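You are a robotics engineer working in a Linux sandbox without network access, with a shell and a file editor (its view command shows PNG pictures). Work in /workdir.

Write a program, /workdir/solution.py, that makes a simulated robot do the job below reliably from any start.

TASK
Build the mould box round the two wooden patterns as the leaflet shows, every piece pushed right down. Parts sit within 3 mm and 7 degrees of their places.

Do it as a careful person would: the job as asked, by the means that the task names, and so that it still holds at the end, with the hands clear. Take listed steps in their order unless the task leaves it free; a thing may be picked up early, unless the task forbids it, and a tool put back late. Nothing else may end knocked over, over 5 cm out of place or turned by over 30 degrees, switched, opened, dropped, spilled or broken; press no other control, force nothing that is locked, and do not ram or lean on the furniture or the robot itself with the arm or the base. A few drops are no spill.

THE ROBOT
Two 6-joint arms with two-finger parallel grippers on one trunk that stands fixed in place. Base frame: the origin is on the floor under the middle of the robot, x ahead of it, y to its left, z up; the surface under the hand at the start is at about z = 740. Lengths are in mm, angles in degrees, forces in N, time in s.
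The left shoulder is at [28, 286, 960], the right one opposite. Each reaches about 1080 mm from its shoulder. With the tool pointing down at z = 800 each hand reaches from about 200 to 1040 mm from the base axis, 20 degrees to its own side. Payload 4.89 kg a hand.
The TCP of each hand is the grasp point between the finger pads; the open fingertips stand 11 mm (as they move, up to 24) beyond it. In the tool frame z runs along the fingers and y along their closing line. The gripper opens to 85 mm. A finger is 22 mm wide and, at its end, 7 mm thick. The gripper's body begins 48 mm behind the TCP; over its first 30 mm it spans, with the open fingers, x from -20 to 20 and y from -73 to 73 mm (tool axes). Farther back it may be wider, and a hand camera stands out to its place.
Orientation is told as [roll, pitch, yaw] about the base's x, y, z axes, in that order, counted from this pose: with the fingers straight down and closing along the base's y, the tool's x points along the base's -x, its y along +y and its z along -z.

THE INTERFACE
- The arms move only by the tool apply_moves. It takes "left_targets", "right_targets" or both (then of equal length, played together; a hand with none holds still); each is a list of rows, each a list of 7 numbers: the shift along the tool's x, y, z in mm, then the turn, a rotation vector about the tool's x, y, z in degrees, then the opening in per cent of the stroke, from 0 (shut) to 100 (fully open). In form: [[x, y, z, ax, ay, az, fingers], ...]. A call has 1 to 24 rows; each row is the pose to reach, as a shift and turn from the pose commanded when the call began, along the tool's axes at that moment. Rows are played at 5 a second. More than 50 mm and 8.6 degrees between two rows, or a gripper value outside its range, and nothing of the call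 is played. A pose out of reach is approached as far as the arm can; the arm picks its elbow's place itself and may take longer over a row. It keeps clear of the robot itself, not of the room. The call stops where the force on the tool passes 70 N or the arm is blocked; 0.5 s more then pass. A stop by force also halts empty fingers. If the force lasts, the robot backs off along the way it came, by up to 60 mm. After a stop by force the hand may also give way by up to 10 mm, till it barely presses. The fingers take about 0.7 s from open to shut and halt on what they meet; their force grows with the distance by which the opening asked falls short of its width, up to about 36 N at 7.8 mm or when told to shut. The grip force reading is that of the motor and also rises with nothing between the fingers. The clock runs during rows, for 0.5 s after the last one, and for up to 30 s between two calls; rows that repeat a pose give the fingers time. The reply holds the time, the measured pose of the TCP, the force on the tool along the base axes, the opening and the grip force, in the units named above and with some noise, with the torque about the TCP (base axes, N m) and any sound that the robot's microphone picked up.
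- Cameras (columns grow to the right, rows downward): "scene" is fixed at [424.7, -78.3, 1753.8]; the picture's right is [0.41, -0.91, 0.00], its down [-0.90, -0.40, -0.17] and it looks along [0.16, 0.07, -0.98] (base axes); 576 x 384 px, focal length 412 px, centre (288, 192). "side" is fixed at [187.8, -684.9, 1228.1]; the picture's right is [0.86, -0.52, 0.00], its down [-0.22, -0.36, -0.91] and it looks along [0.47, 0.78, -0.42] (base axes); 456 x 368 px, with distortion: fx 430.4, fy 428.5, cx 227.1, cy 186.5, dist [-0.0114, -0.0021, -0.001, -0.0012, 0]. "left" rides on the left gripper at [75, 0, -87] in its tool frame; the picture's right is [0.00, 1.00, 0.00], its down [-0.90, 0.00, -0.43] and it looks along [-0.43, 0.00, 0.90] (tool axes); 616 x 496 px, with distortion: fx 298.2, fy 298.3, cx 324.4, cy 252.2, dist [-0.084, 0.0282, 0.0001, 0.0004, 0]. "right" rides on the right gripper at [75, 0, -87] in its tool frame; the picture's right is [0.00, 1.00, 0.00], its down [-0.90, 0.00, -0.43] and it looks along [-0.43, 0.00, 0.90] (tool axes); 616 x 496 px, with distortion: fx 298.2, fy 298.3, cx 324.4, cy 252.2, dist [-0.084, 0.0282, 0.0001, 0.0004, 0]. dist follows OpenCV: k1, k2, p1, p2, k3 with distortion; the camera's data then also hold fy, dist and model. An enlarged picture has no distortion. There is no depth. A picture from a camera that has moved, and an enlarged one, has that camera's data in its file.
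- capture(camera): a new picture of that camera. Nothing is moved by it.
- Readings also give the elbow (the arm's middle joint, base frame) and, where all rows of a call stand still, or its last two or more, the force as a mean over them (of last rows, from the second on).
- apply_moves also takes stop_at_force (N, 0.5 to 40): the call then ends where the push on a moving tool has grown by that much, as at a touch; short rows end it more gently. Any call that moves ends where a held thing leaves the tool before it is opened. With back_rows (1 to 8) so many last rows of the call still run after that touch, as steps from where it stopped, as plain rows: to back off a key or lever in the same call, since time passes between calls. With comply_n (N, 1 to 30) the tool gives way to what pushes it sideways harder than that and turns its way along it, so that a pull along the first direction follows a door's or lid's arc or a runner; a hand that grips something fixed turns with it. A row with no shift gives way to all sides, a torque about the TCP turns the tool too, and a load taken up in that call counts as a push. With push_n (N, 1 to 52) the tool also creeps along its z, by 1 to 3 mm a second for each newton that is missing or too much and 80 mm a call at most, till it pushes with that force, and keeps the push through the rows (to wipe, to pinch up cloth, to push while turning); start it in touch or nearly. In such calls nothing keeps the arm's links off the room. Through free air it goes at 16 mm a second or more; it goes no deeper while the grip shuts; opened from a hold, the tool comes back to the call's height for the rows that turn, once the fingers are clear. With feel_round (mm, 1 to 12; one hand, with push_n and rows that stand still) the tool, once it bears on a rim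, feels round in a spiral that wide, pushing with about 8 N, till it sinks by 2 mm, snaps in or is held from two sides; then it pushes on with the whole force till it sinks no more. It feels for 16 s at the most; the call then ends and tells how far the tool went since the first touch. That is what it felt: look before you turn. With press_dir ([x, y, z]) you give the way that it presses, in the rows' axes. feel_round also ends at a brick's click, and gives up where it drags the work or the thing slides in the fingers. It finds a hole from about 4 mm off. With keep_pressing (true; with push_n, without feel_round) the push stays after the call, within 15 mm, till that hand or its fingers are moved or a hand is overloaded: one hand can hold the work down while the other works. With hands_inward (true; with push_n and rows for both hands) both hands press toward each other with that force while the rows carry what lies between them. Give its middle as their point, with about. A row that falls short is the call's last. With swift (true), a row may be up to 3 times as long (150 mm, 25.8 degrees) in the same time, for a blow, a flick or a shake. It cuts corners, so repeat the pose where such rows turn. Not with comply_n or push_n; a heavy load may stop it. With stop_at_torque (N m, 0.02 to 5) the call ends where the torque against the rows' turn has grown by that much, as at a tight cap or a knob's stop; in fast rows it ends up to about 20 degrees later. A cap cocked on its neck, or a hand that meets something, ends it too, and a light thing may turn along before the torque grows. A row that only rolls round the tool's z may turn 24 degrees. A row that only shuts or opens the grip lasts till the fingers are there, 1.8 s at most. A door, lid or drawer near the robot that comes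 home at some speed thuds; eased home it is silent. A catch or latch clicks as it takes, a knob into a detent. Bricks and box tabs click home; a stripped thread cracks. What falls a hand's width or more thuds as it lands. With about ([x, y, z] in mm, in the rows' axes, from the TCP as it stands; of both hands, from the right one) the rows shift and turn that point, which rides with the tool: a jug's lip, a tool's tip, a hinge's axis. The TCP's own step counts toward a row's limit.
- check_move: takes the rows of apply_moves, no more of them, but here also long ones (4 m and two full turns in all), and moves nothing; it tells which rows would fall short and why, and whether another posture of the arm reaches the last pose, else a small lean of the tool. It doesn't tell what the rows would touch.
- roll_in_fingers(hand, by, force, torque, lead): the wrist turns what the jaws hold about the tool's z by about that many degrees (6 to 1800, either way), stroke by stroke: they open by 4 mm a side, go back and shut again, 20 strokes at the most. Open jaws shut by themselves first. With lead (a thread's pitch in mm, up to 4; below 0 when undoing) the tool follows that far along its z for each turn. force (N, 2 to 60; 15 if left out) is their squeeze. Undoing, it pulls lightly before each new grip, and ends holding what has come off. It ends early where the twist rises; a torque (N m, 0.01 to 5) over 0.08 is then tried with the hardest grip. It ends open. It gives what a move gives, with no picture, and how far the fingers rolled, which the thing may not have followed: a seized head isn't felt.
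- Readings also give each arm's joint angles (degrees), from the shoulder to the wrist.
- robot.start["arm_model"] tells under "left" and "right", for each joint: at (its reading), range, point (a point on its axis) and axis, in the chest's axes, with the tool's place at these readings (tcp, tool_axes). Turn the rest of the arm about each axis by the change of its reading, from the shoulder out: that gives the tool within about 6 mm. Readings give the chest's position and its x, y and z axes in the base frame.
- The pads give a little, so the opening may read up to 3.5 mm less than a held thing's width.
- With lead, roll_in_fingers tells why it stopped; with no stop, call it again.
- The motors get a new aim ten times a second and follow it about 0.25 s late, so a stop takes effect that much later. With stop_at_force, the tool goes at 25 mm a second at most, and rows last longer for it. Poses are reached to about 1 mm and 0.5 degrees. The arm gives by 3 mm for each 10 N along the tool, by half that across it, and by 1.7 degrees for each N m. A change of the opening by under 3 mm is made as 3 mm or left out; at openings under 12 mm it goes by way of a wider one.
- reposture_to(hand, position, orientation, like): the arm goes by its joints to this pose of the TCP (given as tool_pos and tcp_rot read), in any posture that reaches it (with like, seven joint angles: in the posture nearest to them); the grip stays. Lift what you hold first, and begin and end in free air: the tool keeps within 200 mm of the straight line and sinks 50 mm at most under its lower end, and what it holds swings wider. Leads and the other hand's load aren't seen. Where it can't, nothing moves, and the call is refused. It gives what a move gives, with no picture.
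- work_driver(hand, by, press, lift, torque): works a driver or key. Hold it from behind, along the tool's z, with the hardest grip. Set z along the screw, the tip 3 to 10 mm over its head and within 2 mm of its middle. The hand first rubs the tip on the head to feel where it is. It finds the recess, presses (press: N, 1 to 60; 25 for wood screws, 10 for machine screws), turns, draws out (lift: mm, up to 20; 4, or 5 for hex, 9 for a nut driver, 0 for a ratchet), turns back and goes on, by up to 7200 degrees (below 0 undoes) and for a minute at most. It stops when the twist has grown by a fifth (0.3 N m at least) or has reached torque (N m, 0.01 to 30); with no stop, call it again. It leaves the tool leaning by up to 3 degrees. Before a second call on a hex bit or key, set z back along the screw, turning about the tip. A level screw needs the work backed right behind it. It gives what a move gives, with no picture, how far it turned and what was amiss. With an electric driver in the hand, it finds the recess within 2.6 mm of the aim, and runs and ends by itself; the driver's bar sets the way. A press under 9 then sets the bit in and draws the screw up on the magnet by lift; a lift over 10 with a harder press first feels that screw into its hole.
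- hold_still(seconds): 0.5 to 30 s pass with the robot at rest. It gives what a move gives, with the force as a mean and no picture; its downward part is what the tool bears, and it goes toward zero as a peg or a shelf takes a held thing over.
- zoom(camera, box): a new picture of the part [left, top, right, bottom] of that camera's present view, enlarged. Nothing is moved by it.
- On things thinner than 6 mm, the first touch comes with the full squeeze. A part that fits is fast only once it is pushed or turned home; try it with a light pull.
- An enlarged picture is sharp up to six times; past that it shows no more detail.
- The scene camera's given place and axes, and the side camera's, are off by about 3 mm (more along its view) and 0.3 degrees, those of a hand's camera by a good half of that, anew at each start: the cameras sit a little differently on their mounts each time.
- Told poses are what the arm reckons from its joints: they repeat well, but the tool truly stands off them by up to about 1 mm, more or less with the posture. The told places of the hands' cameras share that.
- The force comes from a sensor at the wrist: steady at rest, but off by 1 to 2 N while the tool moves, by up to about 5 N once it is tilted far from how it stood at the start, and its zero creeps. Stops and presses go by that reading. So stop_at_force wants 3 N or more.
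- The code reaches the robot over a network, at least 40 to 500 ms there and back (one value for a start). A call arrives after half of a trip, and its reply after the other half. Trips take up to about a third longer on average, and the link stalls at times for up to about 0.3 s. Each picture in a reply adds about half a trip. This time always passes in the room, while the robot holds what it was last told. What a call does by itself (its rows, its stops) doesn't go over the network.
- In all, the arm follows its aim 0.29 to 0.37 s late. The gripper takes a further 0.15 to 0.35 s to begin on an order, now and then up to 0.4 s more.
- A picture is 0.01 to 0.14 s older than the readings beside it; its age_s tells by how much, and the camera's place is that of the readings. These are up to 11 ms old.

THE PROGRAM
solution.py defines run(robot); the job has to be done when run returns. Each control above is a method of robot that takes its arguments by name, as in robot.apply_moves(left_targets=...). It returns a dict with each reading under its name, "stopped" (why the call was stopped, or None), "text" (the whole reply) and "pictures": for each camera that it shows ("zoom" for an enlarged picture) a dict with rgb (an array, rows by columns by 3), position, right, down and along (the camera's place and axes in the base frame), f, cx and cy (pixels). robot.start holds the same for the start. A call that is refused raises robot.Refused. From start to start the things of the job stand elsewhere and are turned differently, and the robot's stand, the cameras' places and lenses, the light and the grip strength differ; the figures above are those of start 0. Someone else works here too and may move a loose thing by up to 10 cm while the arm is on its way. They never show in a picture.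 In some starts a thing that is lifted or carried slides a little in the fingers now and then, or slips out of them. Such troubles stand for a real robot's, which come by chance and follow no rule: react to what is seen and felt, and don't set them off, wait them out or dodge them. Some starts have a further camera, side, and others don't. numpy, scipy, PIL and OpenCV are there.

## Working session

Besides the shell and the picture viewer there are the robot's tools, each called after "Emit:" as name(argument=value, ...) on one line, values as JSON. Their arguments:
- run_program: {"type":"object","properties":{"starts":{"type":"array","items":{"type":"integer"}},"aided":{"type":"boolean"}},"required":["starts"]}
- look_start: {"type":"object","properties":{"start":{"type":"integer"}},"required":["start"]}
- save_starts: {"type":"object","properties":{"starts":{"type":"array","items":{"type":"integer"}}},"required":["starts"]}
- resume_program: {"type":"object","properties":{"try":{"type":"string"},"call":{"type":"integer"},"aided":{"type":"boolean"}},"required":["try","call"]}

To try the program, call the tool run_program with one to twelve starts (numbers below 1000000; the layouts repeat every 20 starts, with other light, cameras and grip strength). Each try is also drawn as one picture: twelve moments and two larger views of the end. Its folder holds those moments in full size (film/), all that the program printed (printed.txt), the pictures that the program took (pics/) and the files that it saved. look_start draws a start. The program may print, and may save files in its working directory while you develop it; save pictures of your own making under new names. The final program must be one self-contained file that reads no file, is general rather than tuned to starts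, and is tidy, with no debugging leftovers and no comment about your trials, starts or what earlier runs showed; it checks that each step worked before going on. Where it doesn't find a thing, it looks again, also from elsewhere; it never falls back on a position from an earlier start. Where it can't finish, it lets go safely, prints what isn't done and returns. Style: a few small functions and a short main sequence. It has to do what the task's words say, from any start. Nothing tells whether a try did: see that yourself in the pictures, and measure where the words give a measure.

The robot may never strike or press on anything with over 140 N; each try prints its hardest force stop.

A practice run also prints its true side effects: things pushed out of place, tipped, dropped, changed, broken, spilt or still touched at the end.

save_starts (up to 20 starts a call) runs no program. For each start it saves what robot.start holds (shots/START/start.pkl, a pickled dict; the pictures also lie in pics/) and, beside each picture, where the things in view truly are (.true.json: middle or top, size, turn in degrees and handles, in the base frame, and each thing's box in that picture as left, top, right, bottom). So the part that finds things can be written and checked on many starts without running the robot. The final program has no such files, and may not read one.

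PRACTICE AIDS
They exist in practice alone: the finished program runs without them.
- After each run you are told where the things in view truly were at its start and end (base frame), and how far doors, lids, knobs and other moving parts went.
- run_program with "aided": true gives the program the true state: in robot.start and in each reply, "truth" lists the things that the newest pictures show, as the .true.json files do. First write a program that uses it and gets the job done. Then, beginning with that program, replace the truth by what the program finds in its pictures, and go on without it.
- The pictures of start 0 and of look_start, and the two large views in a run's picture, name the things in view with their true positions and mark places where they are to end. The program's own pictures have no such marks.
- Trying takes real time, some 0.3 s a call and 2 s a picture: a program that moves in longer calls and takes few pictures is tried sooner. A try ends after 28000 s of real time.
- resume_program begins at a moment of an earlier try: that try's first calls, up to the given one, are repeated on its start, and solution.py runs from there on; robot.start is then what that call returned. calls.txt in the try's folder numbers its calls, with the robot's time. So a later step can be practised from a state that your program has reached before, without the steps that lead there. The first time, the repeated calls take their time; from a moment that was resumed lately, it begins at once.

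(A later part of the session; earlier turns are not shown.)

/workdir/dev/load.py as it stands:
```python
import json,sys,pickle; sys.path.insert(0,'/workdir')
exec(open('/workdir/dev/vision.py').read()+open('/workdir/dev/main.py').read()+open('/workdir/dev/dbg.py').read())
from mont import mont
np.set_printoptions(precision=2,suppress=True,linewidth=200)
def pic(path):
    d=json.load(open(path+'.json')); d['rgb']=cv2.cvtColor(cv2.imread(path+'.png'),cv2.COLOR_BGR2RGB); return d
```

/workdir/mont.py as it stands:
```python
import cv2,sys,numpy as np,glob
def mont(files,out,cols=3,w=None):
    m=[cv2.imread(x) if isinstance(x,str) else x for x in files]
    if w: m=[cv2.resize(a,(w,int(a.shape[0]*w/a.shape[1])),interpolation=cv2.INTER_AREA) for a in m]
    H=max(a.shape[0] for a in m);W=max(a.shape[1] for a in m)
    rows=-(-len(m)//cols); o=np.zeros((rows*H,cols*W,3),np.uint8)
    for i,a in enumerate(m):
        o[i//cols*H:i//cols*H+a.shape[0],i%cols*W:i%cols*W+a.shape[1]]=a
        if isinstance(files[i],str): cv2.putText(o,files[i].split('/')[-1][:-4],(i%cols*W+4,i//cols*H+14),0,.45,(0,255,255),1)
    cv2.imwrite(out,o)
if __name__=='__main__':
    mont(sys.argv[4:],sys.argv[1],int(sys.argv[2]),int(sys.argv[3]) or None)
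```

```bash
cd /workdir; sed -n '331,$p' dev/main.py
```

```text
def neighbours(bench, view, part):
    """What else a view shows near a part."""
    found = []
    for kind in [kind for kind, _ in STEPS[len(bench.box):]] + ['long rack', 'cross rack']:
        found += filter(None, [find_clear([view], kind, [*bench.known, part, *found])])
    return found


def measure(bench, arm, part, seat, slack):
    """Measures the box and a part in both hands' pictures. Gives how far the part is from its seat."""
    base, known = bench.box[0], [*bench.known, part]
    ends = (base.pose @ seat)[:3, 3], part.middle
    own, side = views = [hand.camera.look(np.mean(ends, axis=0), 220 + 1.3 * (ends[1] - ends[0])[2])
                         for hand in (arm, bench.other(arm))]
    track_box(bench, [side])
    settle([own], bench.box, arm.camera.error, 3 * np.array(CAMERA_SLACK), NEARBY, known)
    free = {base.links[0]: ON_TABLE, **{view.links[1]: CAMERA_SLACK for view in views},
            **{body.links[1]: SEAT_SLACK for body in bench.box[1:]}}
    fit(views, bench.box, free, (2, 1), known)
    top, sunk = part.shape.size[2], max(0, (base.pose @ seat - part.pose)[2, 3])
    slides = [pose((0, 0, top + sunk + z), (0, pitch, 0)) @ flat(z=-top)
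              for pitch, z in product((0, 8, -8, 16, -16), (0, -6, 6, -12, -18))]
    settle(views, [part], part.links[1], slack, slides, known)
    least = 0.78 if part.kind == 'long wall' else 0.6       # a long wall would also go in upside down
    if max(support([view], [part], known) for view in views) < least:
        raise Trouble(f'the {part.kind} is not where it should be')
    fit(views, [*bench.box, part], {**free, part.links[1]: slack}, (1.5, 1, 0.7, 0.5), known)
    offsets = part.corners - transform(base.pose @ seat, part.shape.corners)
    return max(abs(offsets[:, 2]).max(), np.linalg.norm(offsets.mean(0)))


# ---------------------------------------------------------------- handling

def grips(part):
    """The ways to hold a part from above: by its top or, as it lies, by a flank, an end or its foot."""
    form, (length, thickness, height) = PARTS[part.kind], part.shape.size
    top = flat(z=height - form.grip)
    faces = [(top, form.width, max(form.grip - 9, 2))]
    for (x, y, z), yaw in product(form.side_places, (0, 180)):
        faces += [(pose((x, y, z), (-90, 0, 0)) @ flat(yaw=form.side_turn + yaw), form.side_width, 2),
                  (pose((x, 0, form.grip), (180, 0, 0)) @ flat(yaw=yaw), thickness, 2)]
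    if 'wall' in part.kind:
        faces += [(pose((length / 2 - 16, 0, 25), (0, 90, 0)) @ flat(yaw=yaw), thickness, 5) for yaw in (0, 180)]
    if form.turn == ROUND:
        faces += [(top @ pose((0, 0, 7), (0, lean, 0)) @ flat(z=-9), form.width, 2) for lean in (24, -24)]
    tools = [(face @ pose(turn=(0, lean, 0)) @ flat(z=fingertips(width)) @ DOWN, width, spare)
             for (face, width, spare), lean in product(faces, (0, 12, -12, 24, -24))]
    roll = np.degrees(np.arctan2(-part.pose[2, 0], part.pose[2, 1])) if form.turn == ROUND else 0
    ways = [Grip(flat(yaw=roll + yaw) @ tool, np.linalg.inv(tool), width, spare)
            for (tool, width, spare), yaw in product(tools, range(0, 360, form.turn))]
    return [grip for grip in ways if (part.pose @ grip.tool)[2, 2] < -0.5]


def confirm(arm, part, others):
    """Takes a last look at a part from close by. Gives its pose, or None if it does not show there."""
    view, link = arm.camera.look(part.middle, part.shape.size[0] + 120), part.links[0]
    link.rest = link.matrix
    if settle([view], [part], link, (20, 20, 2, 0.2, 0.2, 2), NEARBY, others, (3, 2, 1.5, 1, 0.7)) < 0.5:
        return None
    if abs(part.pose[2, 3] - footing(part.kind)) < 5 and part.pose[2, 2] > 0.995:
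        return flat(*part.middle[:2], footing(part.kind), heading(part.pose))
    return part.pose


def open_gap(grip):
    return min(85, grip.width + 12)


def choose_grip(bench, arm, part, ways, others):
    """The best of these ways for a hand to take a part, or None if it can take none."""
    tools, gaps = [part.pose @ grip.tool for grip in ways], [open_gap(grip) for grip in ways]
    return next((ways[number] for number in ranked(bench, arm, tools, gaps, others)), None)


def approach(bench, arm, part, grip, distance):
    arm.opening = open_gap(grip) / 0.85
    travel(bench, arm, backed(part.pose @ grip.tool, distance))


def take(arm, kind, place, grip):
    """Closes a hand on a part that it stands in front of."""
    tool, growth = place @ grip.tool, fingertips(grip.width) - fingertips(open_gap(grip))
    arm.move(backed(tool, 28), stop_at_force=8)
    touched = not arm.play(arm.route(backed(tool, -growth)), stop_at_force=8)     # as deep as shut fingers reach
    if between(arm.aim, tool)[2] > grip.spare:
        raise Trouble(f'the fingers met something by the {kind}')
    arm.move(backed(arm.aim, growth + touched))
    arm.set_gap(0)
    arm.held, arm.width = Body(kind, arm.tool, flat(z=between(arm.aim, tool)[2]) @ grip.hold), grip.width
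    arm.check_hold()


def draw_out(bench, arm, part, others):
    """Slides a part that is too hemmed in for a grip towards free space, under the shut fingers."""
    def room(step):
        path = [Body(part.kind, shifted(part.pose, *share * step)) for share in (0.3, 0.6, 1)]
        gaps = np.array([clearance([a], [b]) for a, b in product(path, others + bench.leaflet)])
        return np.minimum(gaps, 30).sum() + 10 * np.minimum(gaps, 0).sum()

    steps = [70 * flat(yaw=yaw)[:2, 0] for yaw in range(0, 360, 15)]
    step = max((step for step in steps if step[0] > min(-1, 380 - part.middle[0])), key=room)     # not to the edge
    tools = [flat(*part.middle, yaw) @ flat(z=fingertips(0) + part.shape.size[1] / 2) @ DOWN
             for yaw in range(0, 360, 30)]
    number = next(ranked(bench, arm, tools, [1] * len(tools), others), None)
    if number is None:
        raise Trouble(f'the {part.kind} is out of reach')
    arm.opening = 0
    travel(bench, arm, shifted(tools[number], z=35))
    arm.push(40, 4)
    arm.play(arm.route(shifted(arm.aim, *step), stride=4), push_n=5, stop_at_force=15)
    arm.let_go()


def pick(bench, kind):
    """Takes hold of a loose part of this kind. Gives the arm that holds it."""
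    arm, part, view = (locate_fallen if kind in bench.troubles else locate)(bench, kind)
    others = bench.box + neighbours(bench, view, part)
    grip = choose_grip(bench, arm, part, grips(part), others)
    if not grip:
        draw_out(bench, arm, part, others)
        raise Trouble(f'the {kind} had to be drawn clear')
    bench.tried.append(part.pose @ grip.tool)
    approach(bench, arm, part, grip, 50)
    bench.source = confirm(arm, part, others)
    if bench.source is None:
        bench.tried.pop()
        raise Trouble(f'the {kind} is no longer there')
    take(arm, kind, bench.source, grip)
    bench.tried.clear()
    return arm


def hand_over(bench, giver):
    """Shows a part that was taken up lying to the other hand, which takes it by its top. Gives that arm."""
    taker, kind, hold = bench.other(giver), giver.held.kind, giver.held.links[1].matrix
    ways = [grip for grip in grips(Body(kind, np.eye(4))) if grip.hold[2, 2] < -0.9
            and clearance(taker.bodies(hold @ grip.tool, open_gap(grip)), giver.bodies(np.eye(4))[:1]) > 2]
    offers = []
    for grip, yaw in product(ways, (0, 30, -30, 60, -60)):
        axis = (hold @ grip.tool)[:3, 2]
        turn = Rotation.align_vectors([(0, giver.sign, 0), (0, 0, -1)], unit(axis + [(0, 0, -1), (1e-3, 0, 1)]))[0]
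        tool = flat(430, 0, LOW + 40, yaw) @ pose(turn=turn.as_rotvec(degrees=True))
        offers.append((shifted(giver.lifted(tool, LOW), z=20), grip))
    for number in islice(ranked(bench, giver, [tool for tool, _ in offers]), 12):
        tool, grip = offers[number]
        travel(bench, giver, tool)
        if choose_grip(bench, taker, giver.held, [grip], []):
            approach(bench, taker, giver.held, grip, 110)
            approach(bench, taker, giver.held, grip, 50)
            seen = confirm(taker, Body(kind, giver.held.pose), giver.bodies()[:1])
            take(taker, kind, giver.held.pose if seen is None else seen, grip)
            giver.let_go()
            park(bench, giver)
            return taker
    raise Trouble(f'the {kind} cannot be turned upright')


def home(bench, arm, seat, above=0):
    """The tool's pose at which the held part is so far above its seat."""
    return shifted(bench.box[0].pose @ seat @ np.linalg.inv(arm.held.links[1].matrix), z=above)


def turned_seats(arm, seat):
    """The poses of a seat that are the same for the held part and leave room for the fingers."""
    return [seat @ flat(yaw=yaw) for yaw in range(0, 360, ROUND if PARTS[arm.held.kind].turn == ROUND else 180)]


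def nearest_seat(bench, arm, seat):
    """The turn of a seat that is nearest to the held part, and the part's shift and turn from it."""
    return min(((way, between(bench.box[0].pose @ way, arm.held.pose)) for way in turned_seats(arm, seat)),
               key=lambda pair: np.linalg.norm(pair[1]))


def carry(bench, arm, seat):
    """Brings the held part to just above its seat, unless it stands in it. Gives the arm that then holds it."""
    lead, off = PARTS[arm.held.kind].lead, nearest_seat(bench, arm, seat)[1]
    if (abs(off) < (8, 8, lead + 3, 15, 15, 15)).all():
        post_watcher(bench, bench.other(arm), seat)
        return arm
    arm.move(shifted(arm.aim, z=20), stop_at_force=25)
    arm.move(arm.lifted(arm.aim, LOW))
    arm.check_hold()
    if not arm.upright:
        arm = hand_over(bench, arm)
    seats = turned_seats(arm, seat)
    number = next(ranked(bench, arm, [home(bench, arm, way) for way in seats], others=bench.box), None)
    if number is None:
        raise Trouble(f'the seat of the {arm.held.kind} is out of reach')
    travel(bench, arm, arm.lifted(home(bench, arm, seats[number], lead + 30), LOW))
    post_watcher(bench, bench.other(arm), seat)
    arm.check_hold()
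    measure(bench, arm, arm.held, seat, HOLD_SLACK)
    travel(bench, arm, home(bench, arm, seats[number], lead + 5))
    return arm


def insert(arm, goal, above, force):
    """Lines the held part up so far above its seat, lowers it, feeling for the opening, and pushes it home."""
    def height():
        return arm.tool.matrix[2, 3] - goal[2, 3]

    rim = min(PARTS[arm.held.kind].lead, 35) - 2.5      # cross walls catch half way down
    arm.play(arm.route(shifted(goal, z=above)), stop_at_force=20)
    for _ in range(3):
        arm.push(height() + 4, 12)
        arm.check_hold()
        if height() < rim:
            return arm.push(height() + force / 2, force)
        arm.play([arm.aim], push_n=25, feel_round=3, press_dir=(-arm.aim[2, :3]).tolist())
    raise Trouble(f'the {arm.held.kind} does not go in')


def push_home(bench, arm, seat):
    """Seats the held part, lets go of it, and checks that it stays."""
    kind, seat = arm.held.kind, nearest_seat(bench, arm, seat)[0]
    off = measure(bench, arm, arm.held, seat, HOLD_SLACK)
    for force in (28, 34, 40):
        insert(arm, home(bench, arm, seat), off, force)
        arm.check_hold()
        off = measure(bench, arm, arm.held, seat, HOLD_SLACK)
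        if off < 1.3:
            break
    arm.let_go()
    part = Body(kind, bench.box[0].links[0], seat)
    if measure(bench, arm, part, seat, LOOSE) > 2.5:
        raise Trouble(f'the {kind} is not right down')
    bench.box.append(part)


def put_back(bench, arm):
    """Sets the held part down where it was taken from."""
    hold, source = arm.held.links[1].matrix, bench.source
    if arm.upright and source[2, 2] < 0.5:
        source = flat(*source[:3, 3])
    tools = [source @ flat(yaw=yaw) @ np.linalg.inv(hold) for yaw in range(0, 360, PARTS[arm.held.kind].turn)]
    goal = min(tools, key=lambda tool: np.linalg.norm(arm.coordinates(tool)[3:]))
    travel(bench, arm, shifted(goal, z=40))
    arm.push(45, 8)
    arm.let_go()


def withdraw(bench, keep_hold):
    """Takes the hands away after a step that did not work."""
    for arm in sorted(bench.arms, key=lambda arm: bool(arm.held)):
        if arm.holding:
            arm.move(arm.lifted(arm.aim, LOW), stop_at_force=35)
            if not keep_hold:
                put_back(bench, arm)
        elif arm.opening < 100:
            arm.let_go()
        park(bench, arm)


def add(bench, kind, seat):
    """One step of the leaflet, begun again if something goes wrong."""
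    for attempt in range(10):
        try:
            if attempt:
                withdraw(bench, keep_hold=attempt % 2)
                track_box(bench, overviews(bench))
            arm = next((arm for arm in bench.arms if arm.held), None) or pick(bench, kind)
            return push_home(bench, carry(bench, arm, seat), seat)
        except Trouble as trouble:
            print(f'Trying again, as {trouble}.')
            bench.troubles.append(kind)
    raise Trouble(f'the {kind} could not be put in')


def run(robot):
    bench = Bench(robot)
    try:
        survey(bench)
        for kind, seat in STEPS:
            add(bench, kind, seat)
    except (Trouble, robot.Refused) as trouble:
        print(f'Stopped, as {trouble}. Not built in:', ', '.join(kind for kind, _ in STEPS[len(bench.box[1:]):]))
    try:
        withdraw(bench, keep_hold=False)
    except (Trouble, robot.Refused) as trouble:
        print(f'The hands are not clear, as {trouble}.')
```

```bash
cd /workdir; cat dev/s2.sh dev/lg.sh dev/cfg.py dev/drop.py dev/hooks.py dev/dbg.py; dev/s2.sh 026 124 80
```

```text
#!/bin/bash
# s2.sh run start [tail]
python3 /workdir/dev/sum.py $1 | sed -n "/start$2 /,/^## .*start[0-9]* /p" | sed "s/'size': \[[^]]*\], //; s/, 'foot_top_z.*|/ |/; s/, 'NOTE')//; s/array//; s/TROUBLE in/T/; s/ [0-9]*s\]/]/; s/^ *//" | grep -v "in carry the .* is not in the fingers\|dropped at" | cut -c1-130 | tail -n ${3:-100}
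#!/bin/bash
# lg.sh run start from to
awk -v a=$3 -v b=$4 '{n=substr($1,2)+0} n>=a&&n<=b' /workdir/runs/$1_start$2/log.txt | sed 's/  */ /g; s/cams.*support/sup/; s/ T \[[^]]*\]//; s/stop_at_force/saf/' | cut -c1-${5:-190}
_COLLECT, _QUIT, _FIRSTS, _COUNT, _ROWS = True, True, (0, 0, 1, 2, 3, 4, 5, 6), 6, (4, 24)


# ================= practice harness: opens the fingers on the way, to test the recovery
import random as _random
_DROP = [None]; _BENCH = [None]; _DROPPED = [0]; _RNG = _random.Random(); _ND = [0]
_NAMES = {'bottle': 'bottle pattern', 'skittle': 'skittle pattern', 'bar': 'hold-down bar', 'lock': 'corner lock'}
_play = Arm.play
def _p(self, poses, **ways):
    if self.held and _DROP[0] is not None:
        if _DROP[0] < len(poses):
            k, _DROP[0] = _DROP[0], None
            rows = self.rows((poses + poses[-1:] * 3)[:k + 3])
            for r in rows[self.side + '_targets'][k:]: r[6] = min(100, (self.gap + 10) / .85)
            self.note(self.robot.apply_moves(**rows)); self.aim = self.tool.matrix
            _play(self, [self.aim] * 2); _DROPPED[0] = self.aim[:3, 3].copy()
            log('NOTE dropped at', self.aim[:3, 3])
            self.check_hold()
            return False
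        _DROP[0] -= len(poses)
    return _play(self, poses, **ways)
Arm.play = _p
def _collect(bench, kind):
    spy = bench.scene.robot; park(bench); bench.scene.look()
    data = {'kind': kind, 'scene': spy.last['pictures']['zoom'], 'scene_table': bench.scene.whole.table, 'views': [],
            'box': [(b.kind, b.pose) for b in bench.box + bench.leaflet]}
    things = [t for t in spy.last.get('truth', []) if t['name'] == _NAMES.get(kind, kind)]
    things = [t for t in things if not any(b.kind == kind and np.linalg.norm(b.corners.mean(0)[:2] - t['centre'][:2]) < 8 for b in bench.box)]
    new = [t for t in things if not any(np.linalg.norm(np.subtract(t['centre'], u['centre'])) < 3 for u in _BEFORE)]
    data['truth'] = spy.last.get('truth'); data['new'] = new
    log('NOTE truth', [{k: v for k, v in t.items() if k not in ('box', 'name')} for t in new])
_BEFORE = []
_withdraw = withdraw
def withdraw(bench, keep_hold):
    _withdraw(bench, keep_hold)
    if np.any(_DROPPED[0]):
        _DROPPED[0] = 0
        if _COLLECT: _collect(bench, _KIND[0])
_add = add; _STEP = [0]; _FAILED = [0]
def add(bench, kind, seat):
    spy = bench.scene.robot
    if not _STEP[0]:
        _RNG.seed(int(spy.start['pictures']['scene']['rgb'].astype(int).sum())); _FIRST.append(_RNG.choice(_FIRSTS)); log('NOTE first', _FIRST)
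    i = _STEP[0]; _STEP[0] += 1
    if _FIRST[0] <= i < _FIRST[0] + _COUNT:
        if _COLLECT: park(bench); bench.scene.look(); _BEFORE[:] = spy.last['truth']
        _DROP[0] = _RNG.randint(*_ROWS)
    elif i >= _FIRST[0] + _COUNT and _QUIT: raise Trouble('harness done')
    _add(bench, kind, seat)
_FIRST = []
def print(*a, **k): __import__('builtins').print(*a, **k) if k or 'Trying' not in str(a[0]) else None
_lf = locate_fallen; _MISS = [0]
def locate_fallen(bench, kind):
    try: return _lf(bench, kind)
    except Trouble as t:
        if 'was found' in str(t): raise bench.scene.robot.Refused('harness: not found')
        raise
_run2 = run
def run(robot):
    import sys; sys.tracebacklimit = 0
    _run2(robot); raise SystemError('practice harness')


# ================= development hooks (not part of the final program)
import time as _time, pickle as _pickle, traceback as _tb
_LOG = open('log.txt', 'w'); _N = [0]; _T0 = _time.time(); _CALLS = [0]
np.set_printoptions(precision=2, suppress=True, linewidth=200)
def log(*a):
    print(f'[{_CALLS[0]} {_time.time()-_T0:.0f}s]', *a, file=_LOG, flush=True)
def xyzr(m):
    return np.r_[m[:3, 3], Rotation.from_matrix(m[:3, :3]).as_euler('xyz', degrees=True)]
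def shot(tag, views, bodies, blockers=()):
    _N[0] += 1
    cv2.imwrite(f'dbg_{_N[0]:03d}_{tag.replace(" ","")}.jpg', np.hstack([overlay(v, bodies, blockers) for v in views]))
    return _N[0]
class _Spy:
    def __init__(s, r): s.r = r; s.start = r.start; s.Refused = r.Refused; s.last = None
    def __getattr__(s, name):
        f = getattr(s.r, name)
        def call(**k):
            _CALLS[0] += 1; r = f(**k); s.last = r
            if name == 'apply_moves':
                h = 'left' if 'left_targets' in k else 'right'
                ex = {a: b for a, b in k.items() if 'targets' not in a and a != 'press_dir'}
                odd = {a: b for a, b in r.items() if a not in s.start and a not in ('pictures',) and 'mean force' not in a and 'allow a turn' not in a}
                log('   ', h[0], len(k[h + '_targets']), ex or '', r[h + '_tool_pos'], r[h + '_tcp_rot'], 'F', r[h + '_wrist_force'], 'T', r[h + '_ft_torque'], 'gap', r[h + '_finger_gap'], 'STOP ' + r['stopped'].replace('the force on the tool changed by as much as was asked', 'force').split(';')[0][11:] if r['stopped'] else '', {a: b for a, b in odd.items() if 'stopped' not in a} or '')
            elif name == 'check_move' and 'every row' not in r['text']: log('    check', r['text'][:60], r['text'].split('(')[-1][:60])
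            return r
        return call
def _wrap(name, after=None, before=None):
    f = globals()[name]
    def g(*a, **k):
        if before: before(*a, **k)
        try: r = f(*a, **k)
        except Trouble as t:
            if getattr(t, 'seen', 0) == 0: log('TROUBLE in', name, t); t.seen = 1
            raise
        if after: after(r, *a, **k)
        return r
    globals()[name] = g
_find = find
def find(view, kind, known):
    for b in _find(view, kind, known):
        s = support([view], [b], known); n = shot('find_' + kind, [view], [b], known) if kind == _KIND[0] or kind in ('base', 'leaflet') else ''
        log('  found', kind, xyzr(b.pose), f'support {s:.2f}', n); yield b
_KIND = ['']
def _b_add(bench, kind, seat): _KIND[0] = kind; log('=== PICK', kind, seat[:3, 3])
_wrap('add', before=_b_add)
_VIEWS = []
_look = Camera.look
def _l(s, *a): v = _look(s, *a); v.picture = s.robot.last['pictures']['zoom']; _VIEWS.append(v); del _VIEWS[:-2]; return v
Camera.look = _l
_measure = measure
def measure(bench, arm, part, seat, slack):
    r = None
    try: r = _measure(bench, arm, part, seat, slack); return r
    finally:
        bl = [a.bodies()[0] for a in bench.arms]; B = [*bench.box, part]; V = list(_VIEWS)
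        log('  measure', shot('measure_' + part.kind, V, B, bl), 'off', r and round(r, 2), 'base', xyzr(bench.box[0].pose), 'hold', between(part.links[1].rest, part.links[1].matrix),
            'part-seat', between(bench.box[0].pose @ seat, part.pose), 'cams', *[xyzr(v.links[1].matrix)[:3] for v in V],
            'support', np.array([support([v], b, B + bl) for v in V for b in (bench.box, [part])]))
_ff = find_fallen; _rf = refine
def refine(views, kind, rough, known):
    r = _rf(views, kind, rough, known); log('    refined', r[1].middle, 'tilt', round(np.degrees(np.arccos(min(1, r[1].pose[2, 2])))), 'sup %.2f' % r[0]); return r
def find_fallen(views, kind, known, near):
    r = _ff(views, kind, known, near); b = r[0] > 0.3 and r[1] or None
    log('  FALLEN', shot('fallen_' + kind, views, [b] if b else [], known), b and (b.middle.round(1), 'tilt', round(np.degrees(np.arccos(min(1, b.pose[2, 2])))), 'sup %.2f' % support(views, [b], known), 'NOTE'))
    _pickle.dump((kind, near, [(b.kind, b.pose) for b in known], [(v.picture, v.links[1].matrix, v.table) for v in views]), open(f'views_{_N[0]:03d}.pkl', 'wb'))
    return r
_confirm = confirm
def confirm(arm, part, others):
    log('  take', arm.side, xyzr(part.pose), [b.kind for b in others if b.kind != 'base' and len(b.links) < 2])
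    try: return _confirm(arm, part, others)
    finally: log('  took', shot('take_' + part.kind, _VIEWS[-1:], [part], others), xyzr(part.pose), 'support', round(support(_VIEWS[-1:], [part], others), 2), 'tool', arm.coordinates(arm.aim))
for _n in 'take draw_out pick hand_over carry locate_fallen push_home put_back withdraw track_box'.split():
    _wrap(_n, before=(lambda n: lambda *a, **k: n != 'track_box' and log('--', n, 'NOTE' * (n in ('hand_over', 'put_back', 'draw_out'))))(_n))
_wrap('insert', before=lambda arm, home, *a: log('  insert home', xyzr(home @ DOWN)))
_run = run
def run(robot):
    try: _run(_Spy(robot))
    except Trouble as t: log('GAVE UP', t); print('GAVE UP', t)
    except Exception: log(_tb.format_exc()); print(_tb.format_exc()[-400:])
    log('end')
def overlay(view, bodies, blockers=(), k=1):
    m=cv2.resize(cv2.cvtColor(np.clip(255*((view.image-2).clip(0)/255)**.75,0,255).astype('u1'),cv2.COLOR_RGB2BGR),None,fx=k,fy=k,interpolation=cv2.INTER_CUBIC)
    for b in bodies:
        p,a=outline(view,b,[*bodies,*blockers])
        if not len(p): continue
        off,noise,found=edge_offsets(view,p,a,1.0); ok=found&(abs(off)<3*noise)
        for (u,v),g in zip(view.project(p),ok):
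            cv2.circle(m,(int(((u+.5)*k-.5)*16),int(((v+.5)*k-.5)*16)),14,(0,255,0) if g else (0,0,255),-1,cv2.LINE_AA,4)
    return m
## 026_start124 [864] end feels crll max off 1.02
[6] NOTE first [6] | 
[194] T carry the cross wall is not in the fingers | cross wall
[220] FALLEN 55 (([ 528.5, -133. , 782.6]), 'tilt', 0, 'sup 0.96' | cross wall
[281] FALLEN 65 (([ 531.8, -179.7, 782. ]), 'tilt', 0, 'sup 0.98' | cross wall
[302 398s cross wall dbg 68 hold [ -0.39   0.05 -12.11  -0.7    0.05  -0.09] sup [0.93 0.98 0.95 0.99]
[342] FALLEN 74 (([ 533.7, -224.9, 781.6]), 'tilt', 0, 'sup 0.98' | cross wall
[360] T carry the cross wall is not in the fingers | cross wall
[366] NOTE truth [{'centre': [396.0, -63.0, 754.0], 'yaw': 130.0, 'tilt': 78 | cross wall
[388] FALLEN 79 (([396.7, -62.4, 754.9]), 'tilt', 78, 'sup 0.95' | cross wall
[403] -- hand_over NOTE | cross wall
[459] T carry the bar is not in the fingers | bar
[464] NOTE truth [{'centre': [478.0, -73.0, 748.0], 'yaw': 69.0, 'tilt': 90 | bar
[486] FALLEN 98 (([477.9, -72.2, 749.3]), 'tilt', 92, 'sup 0.94' | bar
[501] -- hand_over NOTE | bar
[558] T carry the lock is not in the fingers | lock
[563] NOTE truth [{'centre': [538.0, 77.0, 842.0], 'yaw': 101.0, 'tilt': 35 | lock
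[574] FALLEN 112 (([570.6, -72.1, 750.4]), 'tilt', 2, 'sup 0.96' | lock
[597] T carry the right hand was stopped on its way | lock
[600] -- put_back NOTE | lock
[618] FALLEN 119 (([569.8, -73.4, 750.8]), 'tilt', 1, 'sup 0.96' | lock
[641] T carry the right hand was stopped on its way | lock
[659] T carry the right hand was stopped on its way | lock
[662] -- put_back NOTE | lock
[681] FALLEN 127 (([570.2, -73.5, 749.6]), 'tilt', 2, 'sup 0.99' | lock
[704] T carry the right hand was stopped on its way | lock
[717] T carry the lock is not in the fingers | lock
[732] FALLEN 134 (([526.4, -4.4, 752.1]), 'tilt', 90, 'sup 0.90' | lock
[747] -- hand_over NOTE | lock
[771] T carry the left hand was stopped on its way | lock
[789] T carry the left hand was stopped on its way | lock
[792] -- put_back NOTE | lock
[811] FALLEN 143 (([532.3, -18.1, 750.2]), 'tilt', 2, 'sup 0.88' | lock
[834] T carry the right hand was stopped on its way | lock
[854] T carry the right hand was stopped on its way | lock
[854] T add the lock could not be put in | lock
[857] -- put_back NOTE | lock
## 026_start125 [640] end feels crll max off 0.8
```

```bash
cd /workdir; ls runs | tail -20; ls runs/026_start124 | head -80; cat dev/t_views.py; cat dev/sum.py
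```

```text
025_start112
025_start113
025_start115
025_start117
025_start118
025_start119
025_start120
025_start121
025_start122
025_start123
026_start115
026_start118
026_start119
026_start121
026_start122
026_start124
026_start125
026_start126
026_start127
026_start128
calls.txt
dbg_001_find_leaflet.jpg
dbg_002_find_base.jpg
dbg_003_find_bottle.jpg
dbg_004_find_bottle.jpg
dbg_005_take_bottle.jpg
dbg_006_measure_bottle.jpg
dbg_007_measure_bottle.jpg
dbg_008_measure_bottle.jpg
dbg_009_measure_bottle.jpg
dbg_010_find_skittle.jpg
dbg_011_find_skittle.jpg
dbg_012_find_skittle.jpg
dbg_013_take_skittle.jpg
dbg_014_measure_skittle.jpg
dbg_015_measure_skittle.jpg
dbg_016_measure_skittle.jpg
dbg_017_measure_skittle.jpg
dbg_018_find_longwall.jpg
dbg_019_find_longwall.jpg
dbg_020_find_longwall.jpg
dbg_021_find_longwall.jpg
dbg_022_find_longwall.jpg
dbg_023_find_longwall.jpg
dbg_024_find_longwall.jpg
dbg_025_find_longwall.jpg
dbg_026_take_longwall.jpg
dbg_027_measure_longwall.jpg
dbg_028_measure_longwall.jpg
dbg_029_measure_longwall.jpg
dbg_030_measure_longwall.jpg
dbg_031_find_longwall.jpg
dbg_032_find_longwall.jpg
dbg_033_find_longwall.jpg
dbg_034_find_longwall.jpg
dbg_035_find_longwall.jpg
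dbg_036_find_longwall.jpg
dbg_037_take_longwall.jpg
dbg_038_measure_longwall.jpg
dbg_039_measure_longwall.jpg
dbg_040_measure_longwall.jpg
dbg_041_measure_longwall.jpg
dbg_042_find_crosswall.jpg
dbg_043_find_crosswall.jpg
dbg_044_find_crosswall.jpg
dbg_045_find_crosswall.jpg
dbg_046_find_crosswall.jpg
dbg_047_find_crosswall.jpg
dbg_048_find_crosswall.jpg
dbg_049_find_crosswall.jpg
dbg_050_find_crosswall.jpg
dbg_051_find_crosswall.jpg
dbg_052_take_crosswall.jpg
dbg_053_fallen_crosswall.jpg
dbg_054_find_crosswall.jpg
dbg_055_fallen_crosswall.jpg
dbg_056_find_crosswall.jpg
dbg_057_find_crosswall.jpg
dbg_058_take_crosswall.jpg
dbg_059_measure_crosswall.jpg
dbg_060_measure_crosswall.jpg
dbg_061_measure_crosswall.jpg
dbg_062_measure_crosswall.jpg
dbg_063_fallen_crosswall.jpg
dbg_064_find_crosswall.jpg
dbg_065_fallen_crosswall.jpg
dbg_066_find_crosswall.jpg
dbg_067_take_crosswall.jpg
dbg_068_measure_crosswall.jpg
dbg_069_measure_crosswall.jpg
dbg_070_measure_crosswall.jpg
dbg_071_measure_crosswall.jpg
dbg_072_fallen_crosswall.jpg
dbg_073_find_crosswall.jpg
dbg_074_fallen_crosswall.jpg
dbg_075_take_crosswall.jpg
dbg_076_find_crosswall.jpg
dbg_077_fallen_crosswall.jpg
dbg_078_find_crosswall.jpg
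dbg_079_fallen_crosswall.jpg
exec(open('/workdir/dev/load.py').read())
import glob,time,re
def load(f):
    kind,near,known,vs=pickle.load(open(f,'rb'))
    known=[Body(k,p) for k,p in known]; known.sort(key=lambda b:b.kind!='base')
    return kind,known,[View(p,Link(e),table=t) for p,e,t in vs]
tilt=lambda b: round(np.degrees(np.arccos(min(1,b.pose[2,2]))))
if __name__=='__main__':
  _rf=refine
  def refine(views,kind,rough,known):
    r=_rf(views,kind,rough,known); print('     rough',Body(kind,rough).middle.round(),tilt(Body(kind,rough)),'->',r[1].middle.round(),tilt(r[1]),'%.2f'%r[0]); return r
  for a in sys.argv[1:]:
    run_,s,n=a.split('/'); f=f'runs/{run_}_start{s}/views_{int(n):03d}.pkl'
    kind,known,views=load(f); t0=time.time()
    near=views[0].onto(views[0].size[None]/2,TABLE+40)[0]
    sh,b=find_fallen(views,kind,known,near)
    print(a,kind,round(sh,2),b and (b.middle.round(1),tilt(b)),'%.1fs'%(time.time()-t0),flush=True)
import re,sys,glob,numpy as np
for d in sorted(glob.glob('/workdir/runs/%s_*'%sys.argv[1]),key=lambda d:int(d.split('start')[1])):
    L=open(d+'/log.txt').read().split('\n'); kind=''; out=[]; feels=[]; offs=[]; ins=0
    for i,l in enumerate(L):
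        if '=== P' in l: kind=l.split('PICK')[1].split('[')[0].strip(); last=np.zeros(6); ins=0
        if 'insert home' in l:
            ins+=1
            if ins>1: out.append(f"{l.split(']')[0]} {kind} insert again, off {offs[-1]}")
        m=re.search(r'measure (\d+) off (\S+).*hold \[([^\]]*)\].*support \[([^\]]*)\]',l)
        if m:
            h=np.array(m[3].split(),float); sp=np.array(m[4].split(),float); offs.append(float(m[2]) if m[2]!='None' else -1)
            if (abs(h-last)[[2,4]].max()>3.5 and offs[-1]>3) or sp.min()<0.55: out.append(f"{l.split(']')[0]} {kind} dbg {m[1]} hold {h} sup {sp}")
            last=h
        m=re.search(r'took (\d+).*support (\S+)',l)
        if m and float(m[2])<0.72: out.append(f"{l.split(']')[0]} {kind} took dbg {m[1]} sup {m[2]}")
        if 'TROUBLE' in l or 'GAVE' in l or 'Error' in l or 'NOTE' in l or 'its limit' in l: out.append(re.sub(' +',' ',l)[:170]+' | '+kind)
        if 'feel_round' in l: feels.append(kind[:2]+kind[-2:])
    o=[x for x in offs if 0<=x<4]
    print('##',d.split('/')[-1], L[-2][:30], 'feels',' '.join(feels), 'max off', max(o,default=0))
    for x in out: print('    ',x)
```

View /workdir/runs/026_start124/dbg_112_fallen_lock.jpg

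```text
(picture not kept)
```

```bash
cd /workdir; cat dev/load.py; dev/s2.sh 026 128 60; dev/s2.sh 026 127 40;  dev/s2.sh 026 122 40
```

```text
import json,sys,pickle; sys.path.insert(0,'/workdir')
exec(open('/workdir/dev/vision.py').read()+open('/workdir/dev/main.py').read()+open('/workdir/dev/dbg.py').read())
from mont import mont
np.set_printoptions(precision=2,suppress=True,linewidth=200)
def pic(path):
    d=json.load(open(path+'.json')); d['rgb']=cv2.cvtColor(cv2.imread(path+'.png'),cv2.COLOR_BGR2RGB); return d
## 026_start128 [627] end feels  max off 0.75
[6] NOTE first [3] | 
[136] T carry the long wall is not in the fingers | long wall
[141] NOTE truth [{'centre': [587.0, 234.0, 779.0], 'yaw': -30.0, 'tilt': 0 | long wall
[163] FALLEN 43 (([587.9, 234.2, 779.2]), 'tilt', 0, 'sup 0.92' | long wall
[217] T carry the cross wall is not in the fingers | cross wall
[243] FALLEN 63 (([ 719. , -139.9, 781.8]), 'tilt', 0, 'sup 0.92' | cross wall
[261] T carry the cross wall is not in the fingers | cross wall
[266] NOTE truth [{'centre': [731.0, -94.0, 756.0], 'yaw': -5.0, 'tilt': 67 | cross wall
[289] FALLEN 71 (([730.9, -93.1, 757. ]), 'tilt', 67, 'sup 0.89' | cross wall
[304] -- hand_over NOTE | cross wall
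[311] T hand_over the left hand was stopped on its way | cross wall
[322] T carry the cross wall is not in the fingers | cross wall
[348] FALLEN 78 (([445.7, -45.6, 743.3]), 'tilt', 91, 'sup 0.82' | cross wall
[359] FALLEN 80 (([ 717.7, -208.2, 785.6]), 'tilt', 45, 'sup 0.89' | cross wall
[372] T take the cross wall is not in the fingers | cross wall
[398] FALLEN 86 (([445.6, -45.8, 743.7]), 'tilt', 90, 'sup 0.79' | cross wall
[409] FALLEN 88 (([ 717. , -225.9, 785.8]), 'tilt', 44, 'sup 0.86' | cross wall
[422] T take the cross wall is not in the fingers | cross wall
[448] FALLEN 95 (([445.7, -45.7, 743.6]), 'tilt', 90, 'sup 0.82' | cross wall
[459] FALLEN 97 (([ 715.8, -243.3, 785.8]), 'tilt', 44, 'sup 0.89' | cross wall
[473] T take the cross wall is not in the fingers | cross wall
[499] FALLEN 103 (([445.8, -45.7, 743.7]), 'tilt', 90, 'sup 0.83' | cross wall
[510] FALLEN 105 (([ 715.9, -259.5, 785.6]), 'tilt', 45, 'sup 0.87' | cross wall
[523] T take the cross wall is not in the fingers | cross wall
[549] FALLEN 112 (([445.6, -45.7, 744. ]), 'tilt', 90, 'sup 0.79' | cross wall
[560] FALLEN 114 (([ 714.8, -275.2, 785.4]), 'tilt', 45, 'sup 0.87' | cross wall
[573] T take the cross wall is not in the fingers | cross wall
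[599] FALLEN 121 (([445.5, -45.8, 744.1]), 'tilt', 90, 'sup 0.81' | cross wall
[610] FALLEN 123 (([ 713.6, -292.1, 785.9]), 'tilt', 45, 'sup 0.86' | cross wall
[623] T take the cross wall is not in the fingers | cross wall
[623] T add the cross wall could not be put in | cross wall
## 026_start127 [626] end feels  max off 0.36
[6] NOTE first [1] | 
[67] T carry the skittle is not in the fingers | skittle
[75] NOTE truth [{'centre': [723.0, 86.0, 755.0], 'yaw': -47.0, 'tilt': 98 | skittle
[119] FALLEN 22 (([724.7, 86.3, 755.2]), 'tilt', 99, 'sup 0.91' | skittle
[124] -- draw_out NOTE | skittle
[131] T pick the skittle had to be drawn clear | skittle
[181] FALLEN 27 (([725.5, 86.2, 754.3]), 'tilt', 100, 'sup 0.93' | skittle
[186] -- draw_out NOTE | skittle
[193] T pick the skittle had to be drawn clear | skittle
[243] FALLEN 32 (([725.2, 86.6, 754.5]), 'tilt', 98, 'sup 0.91' | skittle
[248] -- draw_out NOTE | skittle
[255] T pick the skittle had to be drawn clear | skittle
[304] FALLEN 37 (([725.2, 86.6, 753.7]), 'tilt', 98, 'sup 0.91' | skittle
[310] -- draw_out NOTE | skittle
[317] T pick the skittle had to be drawn clear | skittle
[366] FALLEN 42 (([725.1, 86.7, 754.8]), 'tilt', 100, 'sup 0.91' | skittle
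[373] -- draw_out NOTE | skittle
[380] T pick the skittle had to be drawn clear | skittle
[429] FALLEN 47 (([725.4, 86.5, 754.6]), 'tilt', 99, 'sup 0.90' | skittle
[434] -- draw_out NOTE | skittle
[441] T pick the skittle had to be drawn clear | skittle
[489] FALLEN 52 (([724.9, 86.3, 754.9]), 'tilt', 102, 'sup 0.91' | skittle
[494] -- draw_out NOTE | skittle
[501] T pick the skittle had to be drawn clear | skittle
[550] FALLEN 57 (([725.4, 86.1, 755.2]), 'tilt', 98, 'sup 0.91' | skittle
[555] -- draw_out NOTE | skittle
[562] T pick the skittle had to be drawn clear | skittle
[610] FALLEN 62 (([725.3, 86.4, 753.9]), 'tilt', 99, 'sup 0.89' | skittle
[615] -- draw_out NOTE | skittle
[622] T pick the skittle had to be drawn clear | skittle
[622] T add the skittle could not be put in | skittle
## 026_start128 [627] end feels  max off 0.75
[573] FALLEN 109 (([ 412.7, -213.5, 779.7]), 'tilt', 0, 'sup 0.89' | cross wall
[594 1168s cross wall dbg 113 hold [-0.36  0.16 -4.57 -0.01 -0.67  0.07] sup [0.94 1.   0.94 0.99]
[646] FALLEN 122 (([ 411.1, -259.7, 781. ]), 'tilt', 0, 'sup 0.90' | cross wall
[664] T carry the cross wall is not in the fingers | cross wall
[669] NOTE truth [{'centre': [468.0, -106.0, 760.0], 'yaw': 0.0, 'tilt': 58 | cross wall
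[691] FALLEN 128 (([ 449.6, -114.5, 760.6]), 'tilt', 59, 'sup 0.81' | cross wall
[728] -- draw_out NOTE | cross wall
[735] T pick the cross wall had to be drawn clear | cross wall
[761] FALLEN 135 (([ 448.5, -120.3, 759.1]), 'tilt', 61, 'sup 0.86' | cross wall
[766] -- draw_out NOTE | cross wall
[773] T pick the cross wall had to be drawn clear | cross wall
[799] FALLEN 140 (([442.7, -91.2, 795.8]), 'tilt', 10, 'sup 0.32' | cross wall
[858] FALLEN 147 (([ 397.2, -129.2, 755.9]), 'tilt', 67, 'sup 0.90' | cross wall
[863] -- draw_out NOTE | cross wall
[870] T pick the cross wall had to be drawn clear | cross wall
[897] FALLEN 152 (([462.7, -76.1, 755.4]), 'tilt', 67, 'sup 0.39' | cross wall
[956] FALLEN 158 (([454.2, -94.1, 755.3]), 'tilt', 113, 'sup 0.44' | cross wall
[983] FALLEN 162 (([454.4, -94. , 756. ]), 'tilt', 67, 'sup 0.47' | cross wall
[992 2027s cross wall took dbg 165 sup 0.41
[992] T pick the cross wall is no longer there | cross wall
[1018] FALLEN 169 (([462.1, -76.2, 755.8]), 'tilt', 67, 'sup 0.39' | cross wall
[1078] FALLEN 175 (([461.8, -75.8, 756.5]), 'tilt', 67, 'sup 0.46' | cross wall
[1087 2203s cross wall took dbg 178 sup 0.27
[1087] T pick the cross wall is no longer there | cross wall
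[1115] FALLEN 182 (([461.4, -76. , 755.6]), 'tilt', 67, 'sup 0.40' | cross wall
[1174] FALLEN 188 (([454.2, -93.8, 756.6]), 'tilt', 67, 'sup 0.43' | cross wall
[1201] FALLEN 192 (([454.4, -94. , 755.8]), 'tilt', 67, 'sup 0.48' | cross wall
[1207] -- draw_out NOTE | cross wall
[1214] T pick the cross wall had to be drawn clear | cross wall
[1327] FALLEN 208 (([458.4, -76.6, 757.6]), 'tilt', 110, 'sup 0.32' | cross wall
[1343] FALLEN 210 (([503.9, -52. , 773.7]), 'tilt', 2, 'sup 0.39' | cross wall
[1370] FALLEN 214 (([504.4, -46.7, 777.6]), 'tilt', 7, 'sup 0.46' | cross wall
[1391 2873s cross wall took dbg 218 sup 0.47
[1391] T pick the cross wall is no longer there | cross wall
[1417] FALLEN 222 (([458.5, -76.1, 755.5]), 'tilt', 113, 'sup 0.34' | cross wall
[1504] FALLEN 232 (([462.8, -76.4, 755.2]), 'tilt', 71, 'sup 0.33' | cross wall
[1531] FALLEN 236 (([481.9, -50.8, 792.6]), 'tilt', 14, 'sup 0.34' | cross wall
[1601] FALLEN 246 (([504.3, -52.2, 793.4]), 'tilt', 2, 'sup 0.39' | cross wall
[1612] T locate_fallen no cross wall was found | cross wall
## 026_start124 [864] end feels crll max off 1.02
```

```bash
cd /workdir; python3 mont.py /tmp/m.jpg 1 1500 runs/026_start127/dbg_022_fallen_skittle.jpg runs/026_start128/dbg_080_fallen_crosswall.jpg; dev/lg.sh 026 127 118 132; dev/lg.sh 026 128 359 373; ls runs/026_start128/dbg_08*
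```

```text
[118 169s] l 7 [773.6, 148.9, 1001.4] [-0.3, 0.1, -0.1] F [0.3, -0.1, 0.5] gap 85.1 
[119 170s] found skittle [733.22 98.35 740.22 0. -0.02 -45.62] support 0.47 21
[119 171s] refined [734.71 98.88 743.1 ] tilt 176 sup 0.00
[119 175s] refined [724.74 86.27 755.24] tilt 99 sup 0.91
[119 175s] FALLEN 22 (array([724.7, 86.3, 755.2]), 'tilt', 99, 'sup 0.91', 'NOTE')
[120 178s] l 1 [773.6, 148.8, 1001.3] [-0.2, 0.1, -0.2] F [0.0, 0.0, 0.5] gap 85.1 
[121 180s] l 15 [448.4, 599.0, 1070.7] [0.0, -0.1, 0.2] F [-0.3, -0.3, 0.2] gap 85.1 
[123 184s] l 15 [704.6, 86.9, 999.1] [0.0, -0.1, 0.2] F [-0.5, 0.3, 0.6] gap 85.1 
[124 185s] found long wall [640.35 146.61 745.96 -0.1 -0.01 95.47] support 0.93 
[124 185s] found long wall [688.02 151.29 745.69 -0.06 -0.02 95.41] support 0.88 
[124 186s] found bar [943.69 174.25 739.82 -0. 0.01 9.13] support 0.53 
[124 187s] -- draw_out NOTE
[126 192s] l 5 [724.4, 86.3, 890.7] [0.0, -0.1, 0.2] F [-0.4, 0.7, 0.8] gap 0.0 
[127 194s] l 3 {'saf': 10} [725.0, 86.0, 830.6] [0.0, 0.0, -0.3] F [-0.5, -0.1, 0.7] gap 0.0 
[128 197s] l 14 {'saf': 4} [725.0, 85.8, 794.6] [0.0, 0.0, -0.3] F [-1.0, 0.4, 3.4] gap 0.0 STOP row 14 (left hand): force 
[129 201s] l 18 {'push_n': 5, 'saf': 15} [742.6, 18.5, 771.3] [0.0, 0.0, -0.3] F [0.0, 0.1, 0.6] gap 0.0 
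[130 202s] l 2 [742.6, 18.4, 771.4] [0.0, 0.0, -0.3] F [0.2, 0.0, 0.4] gap 5.9 
[131 204s] l 2 {'saf': 20} [742.8, 19.0, 816.0] [0.0, 0.0, -0.3] F [0.1, 0.3, 0.5] gap 5.9 
[131 204s] TROUBLE in pick the skittle had to be drawn clear
[131 204s] -- withdraw 
[132 205s] l 2 [742.8, 19.0, 816.1] [0.0, 0.0, -0.3] F [0.2, 0.1, 0.7] gap 12.1 
[359 609s] found cross wall [ 717.21 -238.98 744.84 0.12 -0.05 178.3 ] support 0.59 79
[359 616s] refined [ 716.42 -234.75 781.92] tilt 6 sup 0.65
[359 619s] refined [ 717.74 -208.19 785.58] tilt 45 sup 0.89
[359 619s] FALLEN 80 (array([ 717.7, -208.2, 785.6]), 'tilt', 45, 'sup 0.89', 'NOTE')
[360 624s] r 1 [759.3, -125.8, 1000.1] [0.1, 0.2, 0.1] F [0.3, -0.2, -0.4] gap 85.2 
[361 626s] r 15 [448.8, -599.2, 1068.9] [0.0, -0.2, 0.1] F [-0.1, -0.6, 0.0] gap 85.2 
[363 628s] r 13 [698.4, -208.4, 999.9] [0.0, -0.1, 0.1] F [-0.4, -0.2, -0.6] gap 85.2 
[364 629s] found cross wall [ 719.41 -238.57 746.08 -0.02 0. 178.34] support 0.81 81
[364 630s] found lock [ 613.38 -123.16 739.49 0.01 -0.03 33.09] support 0.93 
[366 633s] r 9 [753.4, -164.0, 922.8] [-45.1, -0.2, -1.8] F [0.2, -2.6, 1.1] gap 82.5 
[367 636s] r 4 {'saf': 10} [753.7, -164.0, 831.1] [-45.1, -0.2, -1.8] F [-0.1, -2.7, 1.8] gap 82.5 
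[367 636s] take right [ 718.46 -183.52 760.77 44.86 -0.04 -1.64] ['cross wall', 'lock']
[368 637s] took 82 [ 718.43 -183.64 759.41 44.88 -0.22 -1.49] support 0.98 tool [ 753. -163.68 830.88 -45.13 1.26 -26.65]
[368 637s] -- take 
[369 638s] r 2 {'saf': 8} [753.1, -179.8, 814.4] [-45.0, -0.2, -1.8] F [0.4, -2.1, 1.0] gap 82.5 
[370 641s] r 1 {'saf': 8} [751.9, -201.8, 792.6] [-45.1, -0.2, -1.3] F [0.4, -0.3, 3.8] gap 83.7 
[371 643s] r 2 [752.1, -200.0, 794.8] [-45.4, -0.2, -1.3] F [0.6, -4.1, 2.9] gap 82.8 
[372 647s] r 2 [751.9, -199.5, 794.6] [-45.3, -0.2, -1.3] F [0.3, -2.8, 1.6] gap 0.0 
[372 647s] TROUBLE in take the cross wall is not in the fingers
[372 647s] -- withdraw 
[373 650s] r 2 [751.9, -199.5, 794.6] [-45.3, -0.2, -1.3] F [0.0, -2.8, 1.5] gap 6.0 
runs/026_start128/dbg_080_fallen_crosswall.jpg
runs/026_start128/dbg_081_find_crosswall.jpg
runs/026_start128/dbg_082_take_crosswall.jpg
runs/026_start128/dbg_083_find_crosswall.jpg
runs/026_start128/dbg_084_fallen_crosswall.jpg
runs/026_start128/dbg_085_find_crosswall.jpg
runs/026_start128/dbg_086_fallen_crosswall.jpg
runs/026_start128/dbg_087_find_crosswall.jpg
runs/026_start128/dbg_088_fallen_crosswall.jpg
runs/026_start128/dbg_089_find_crosswall.jpg
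```

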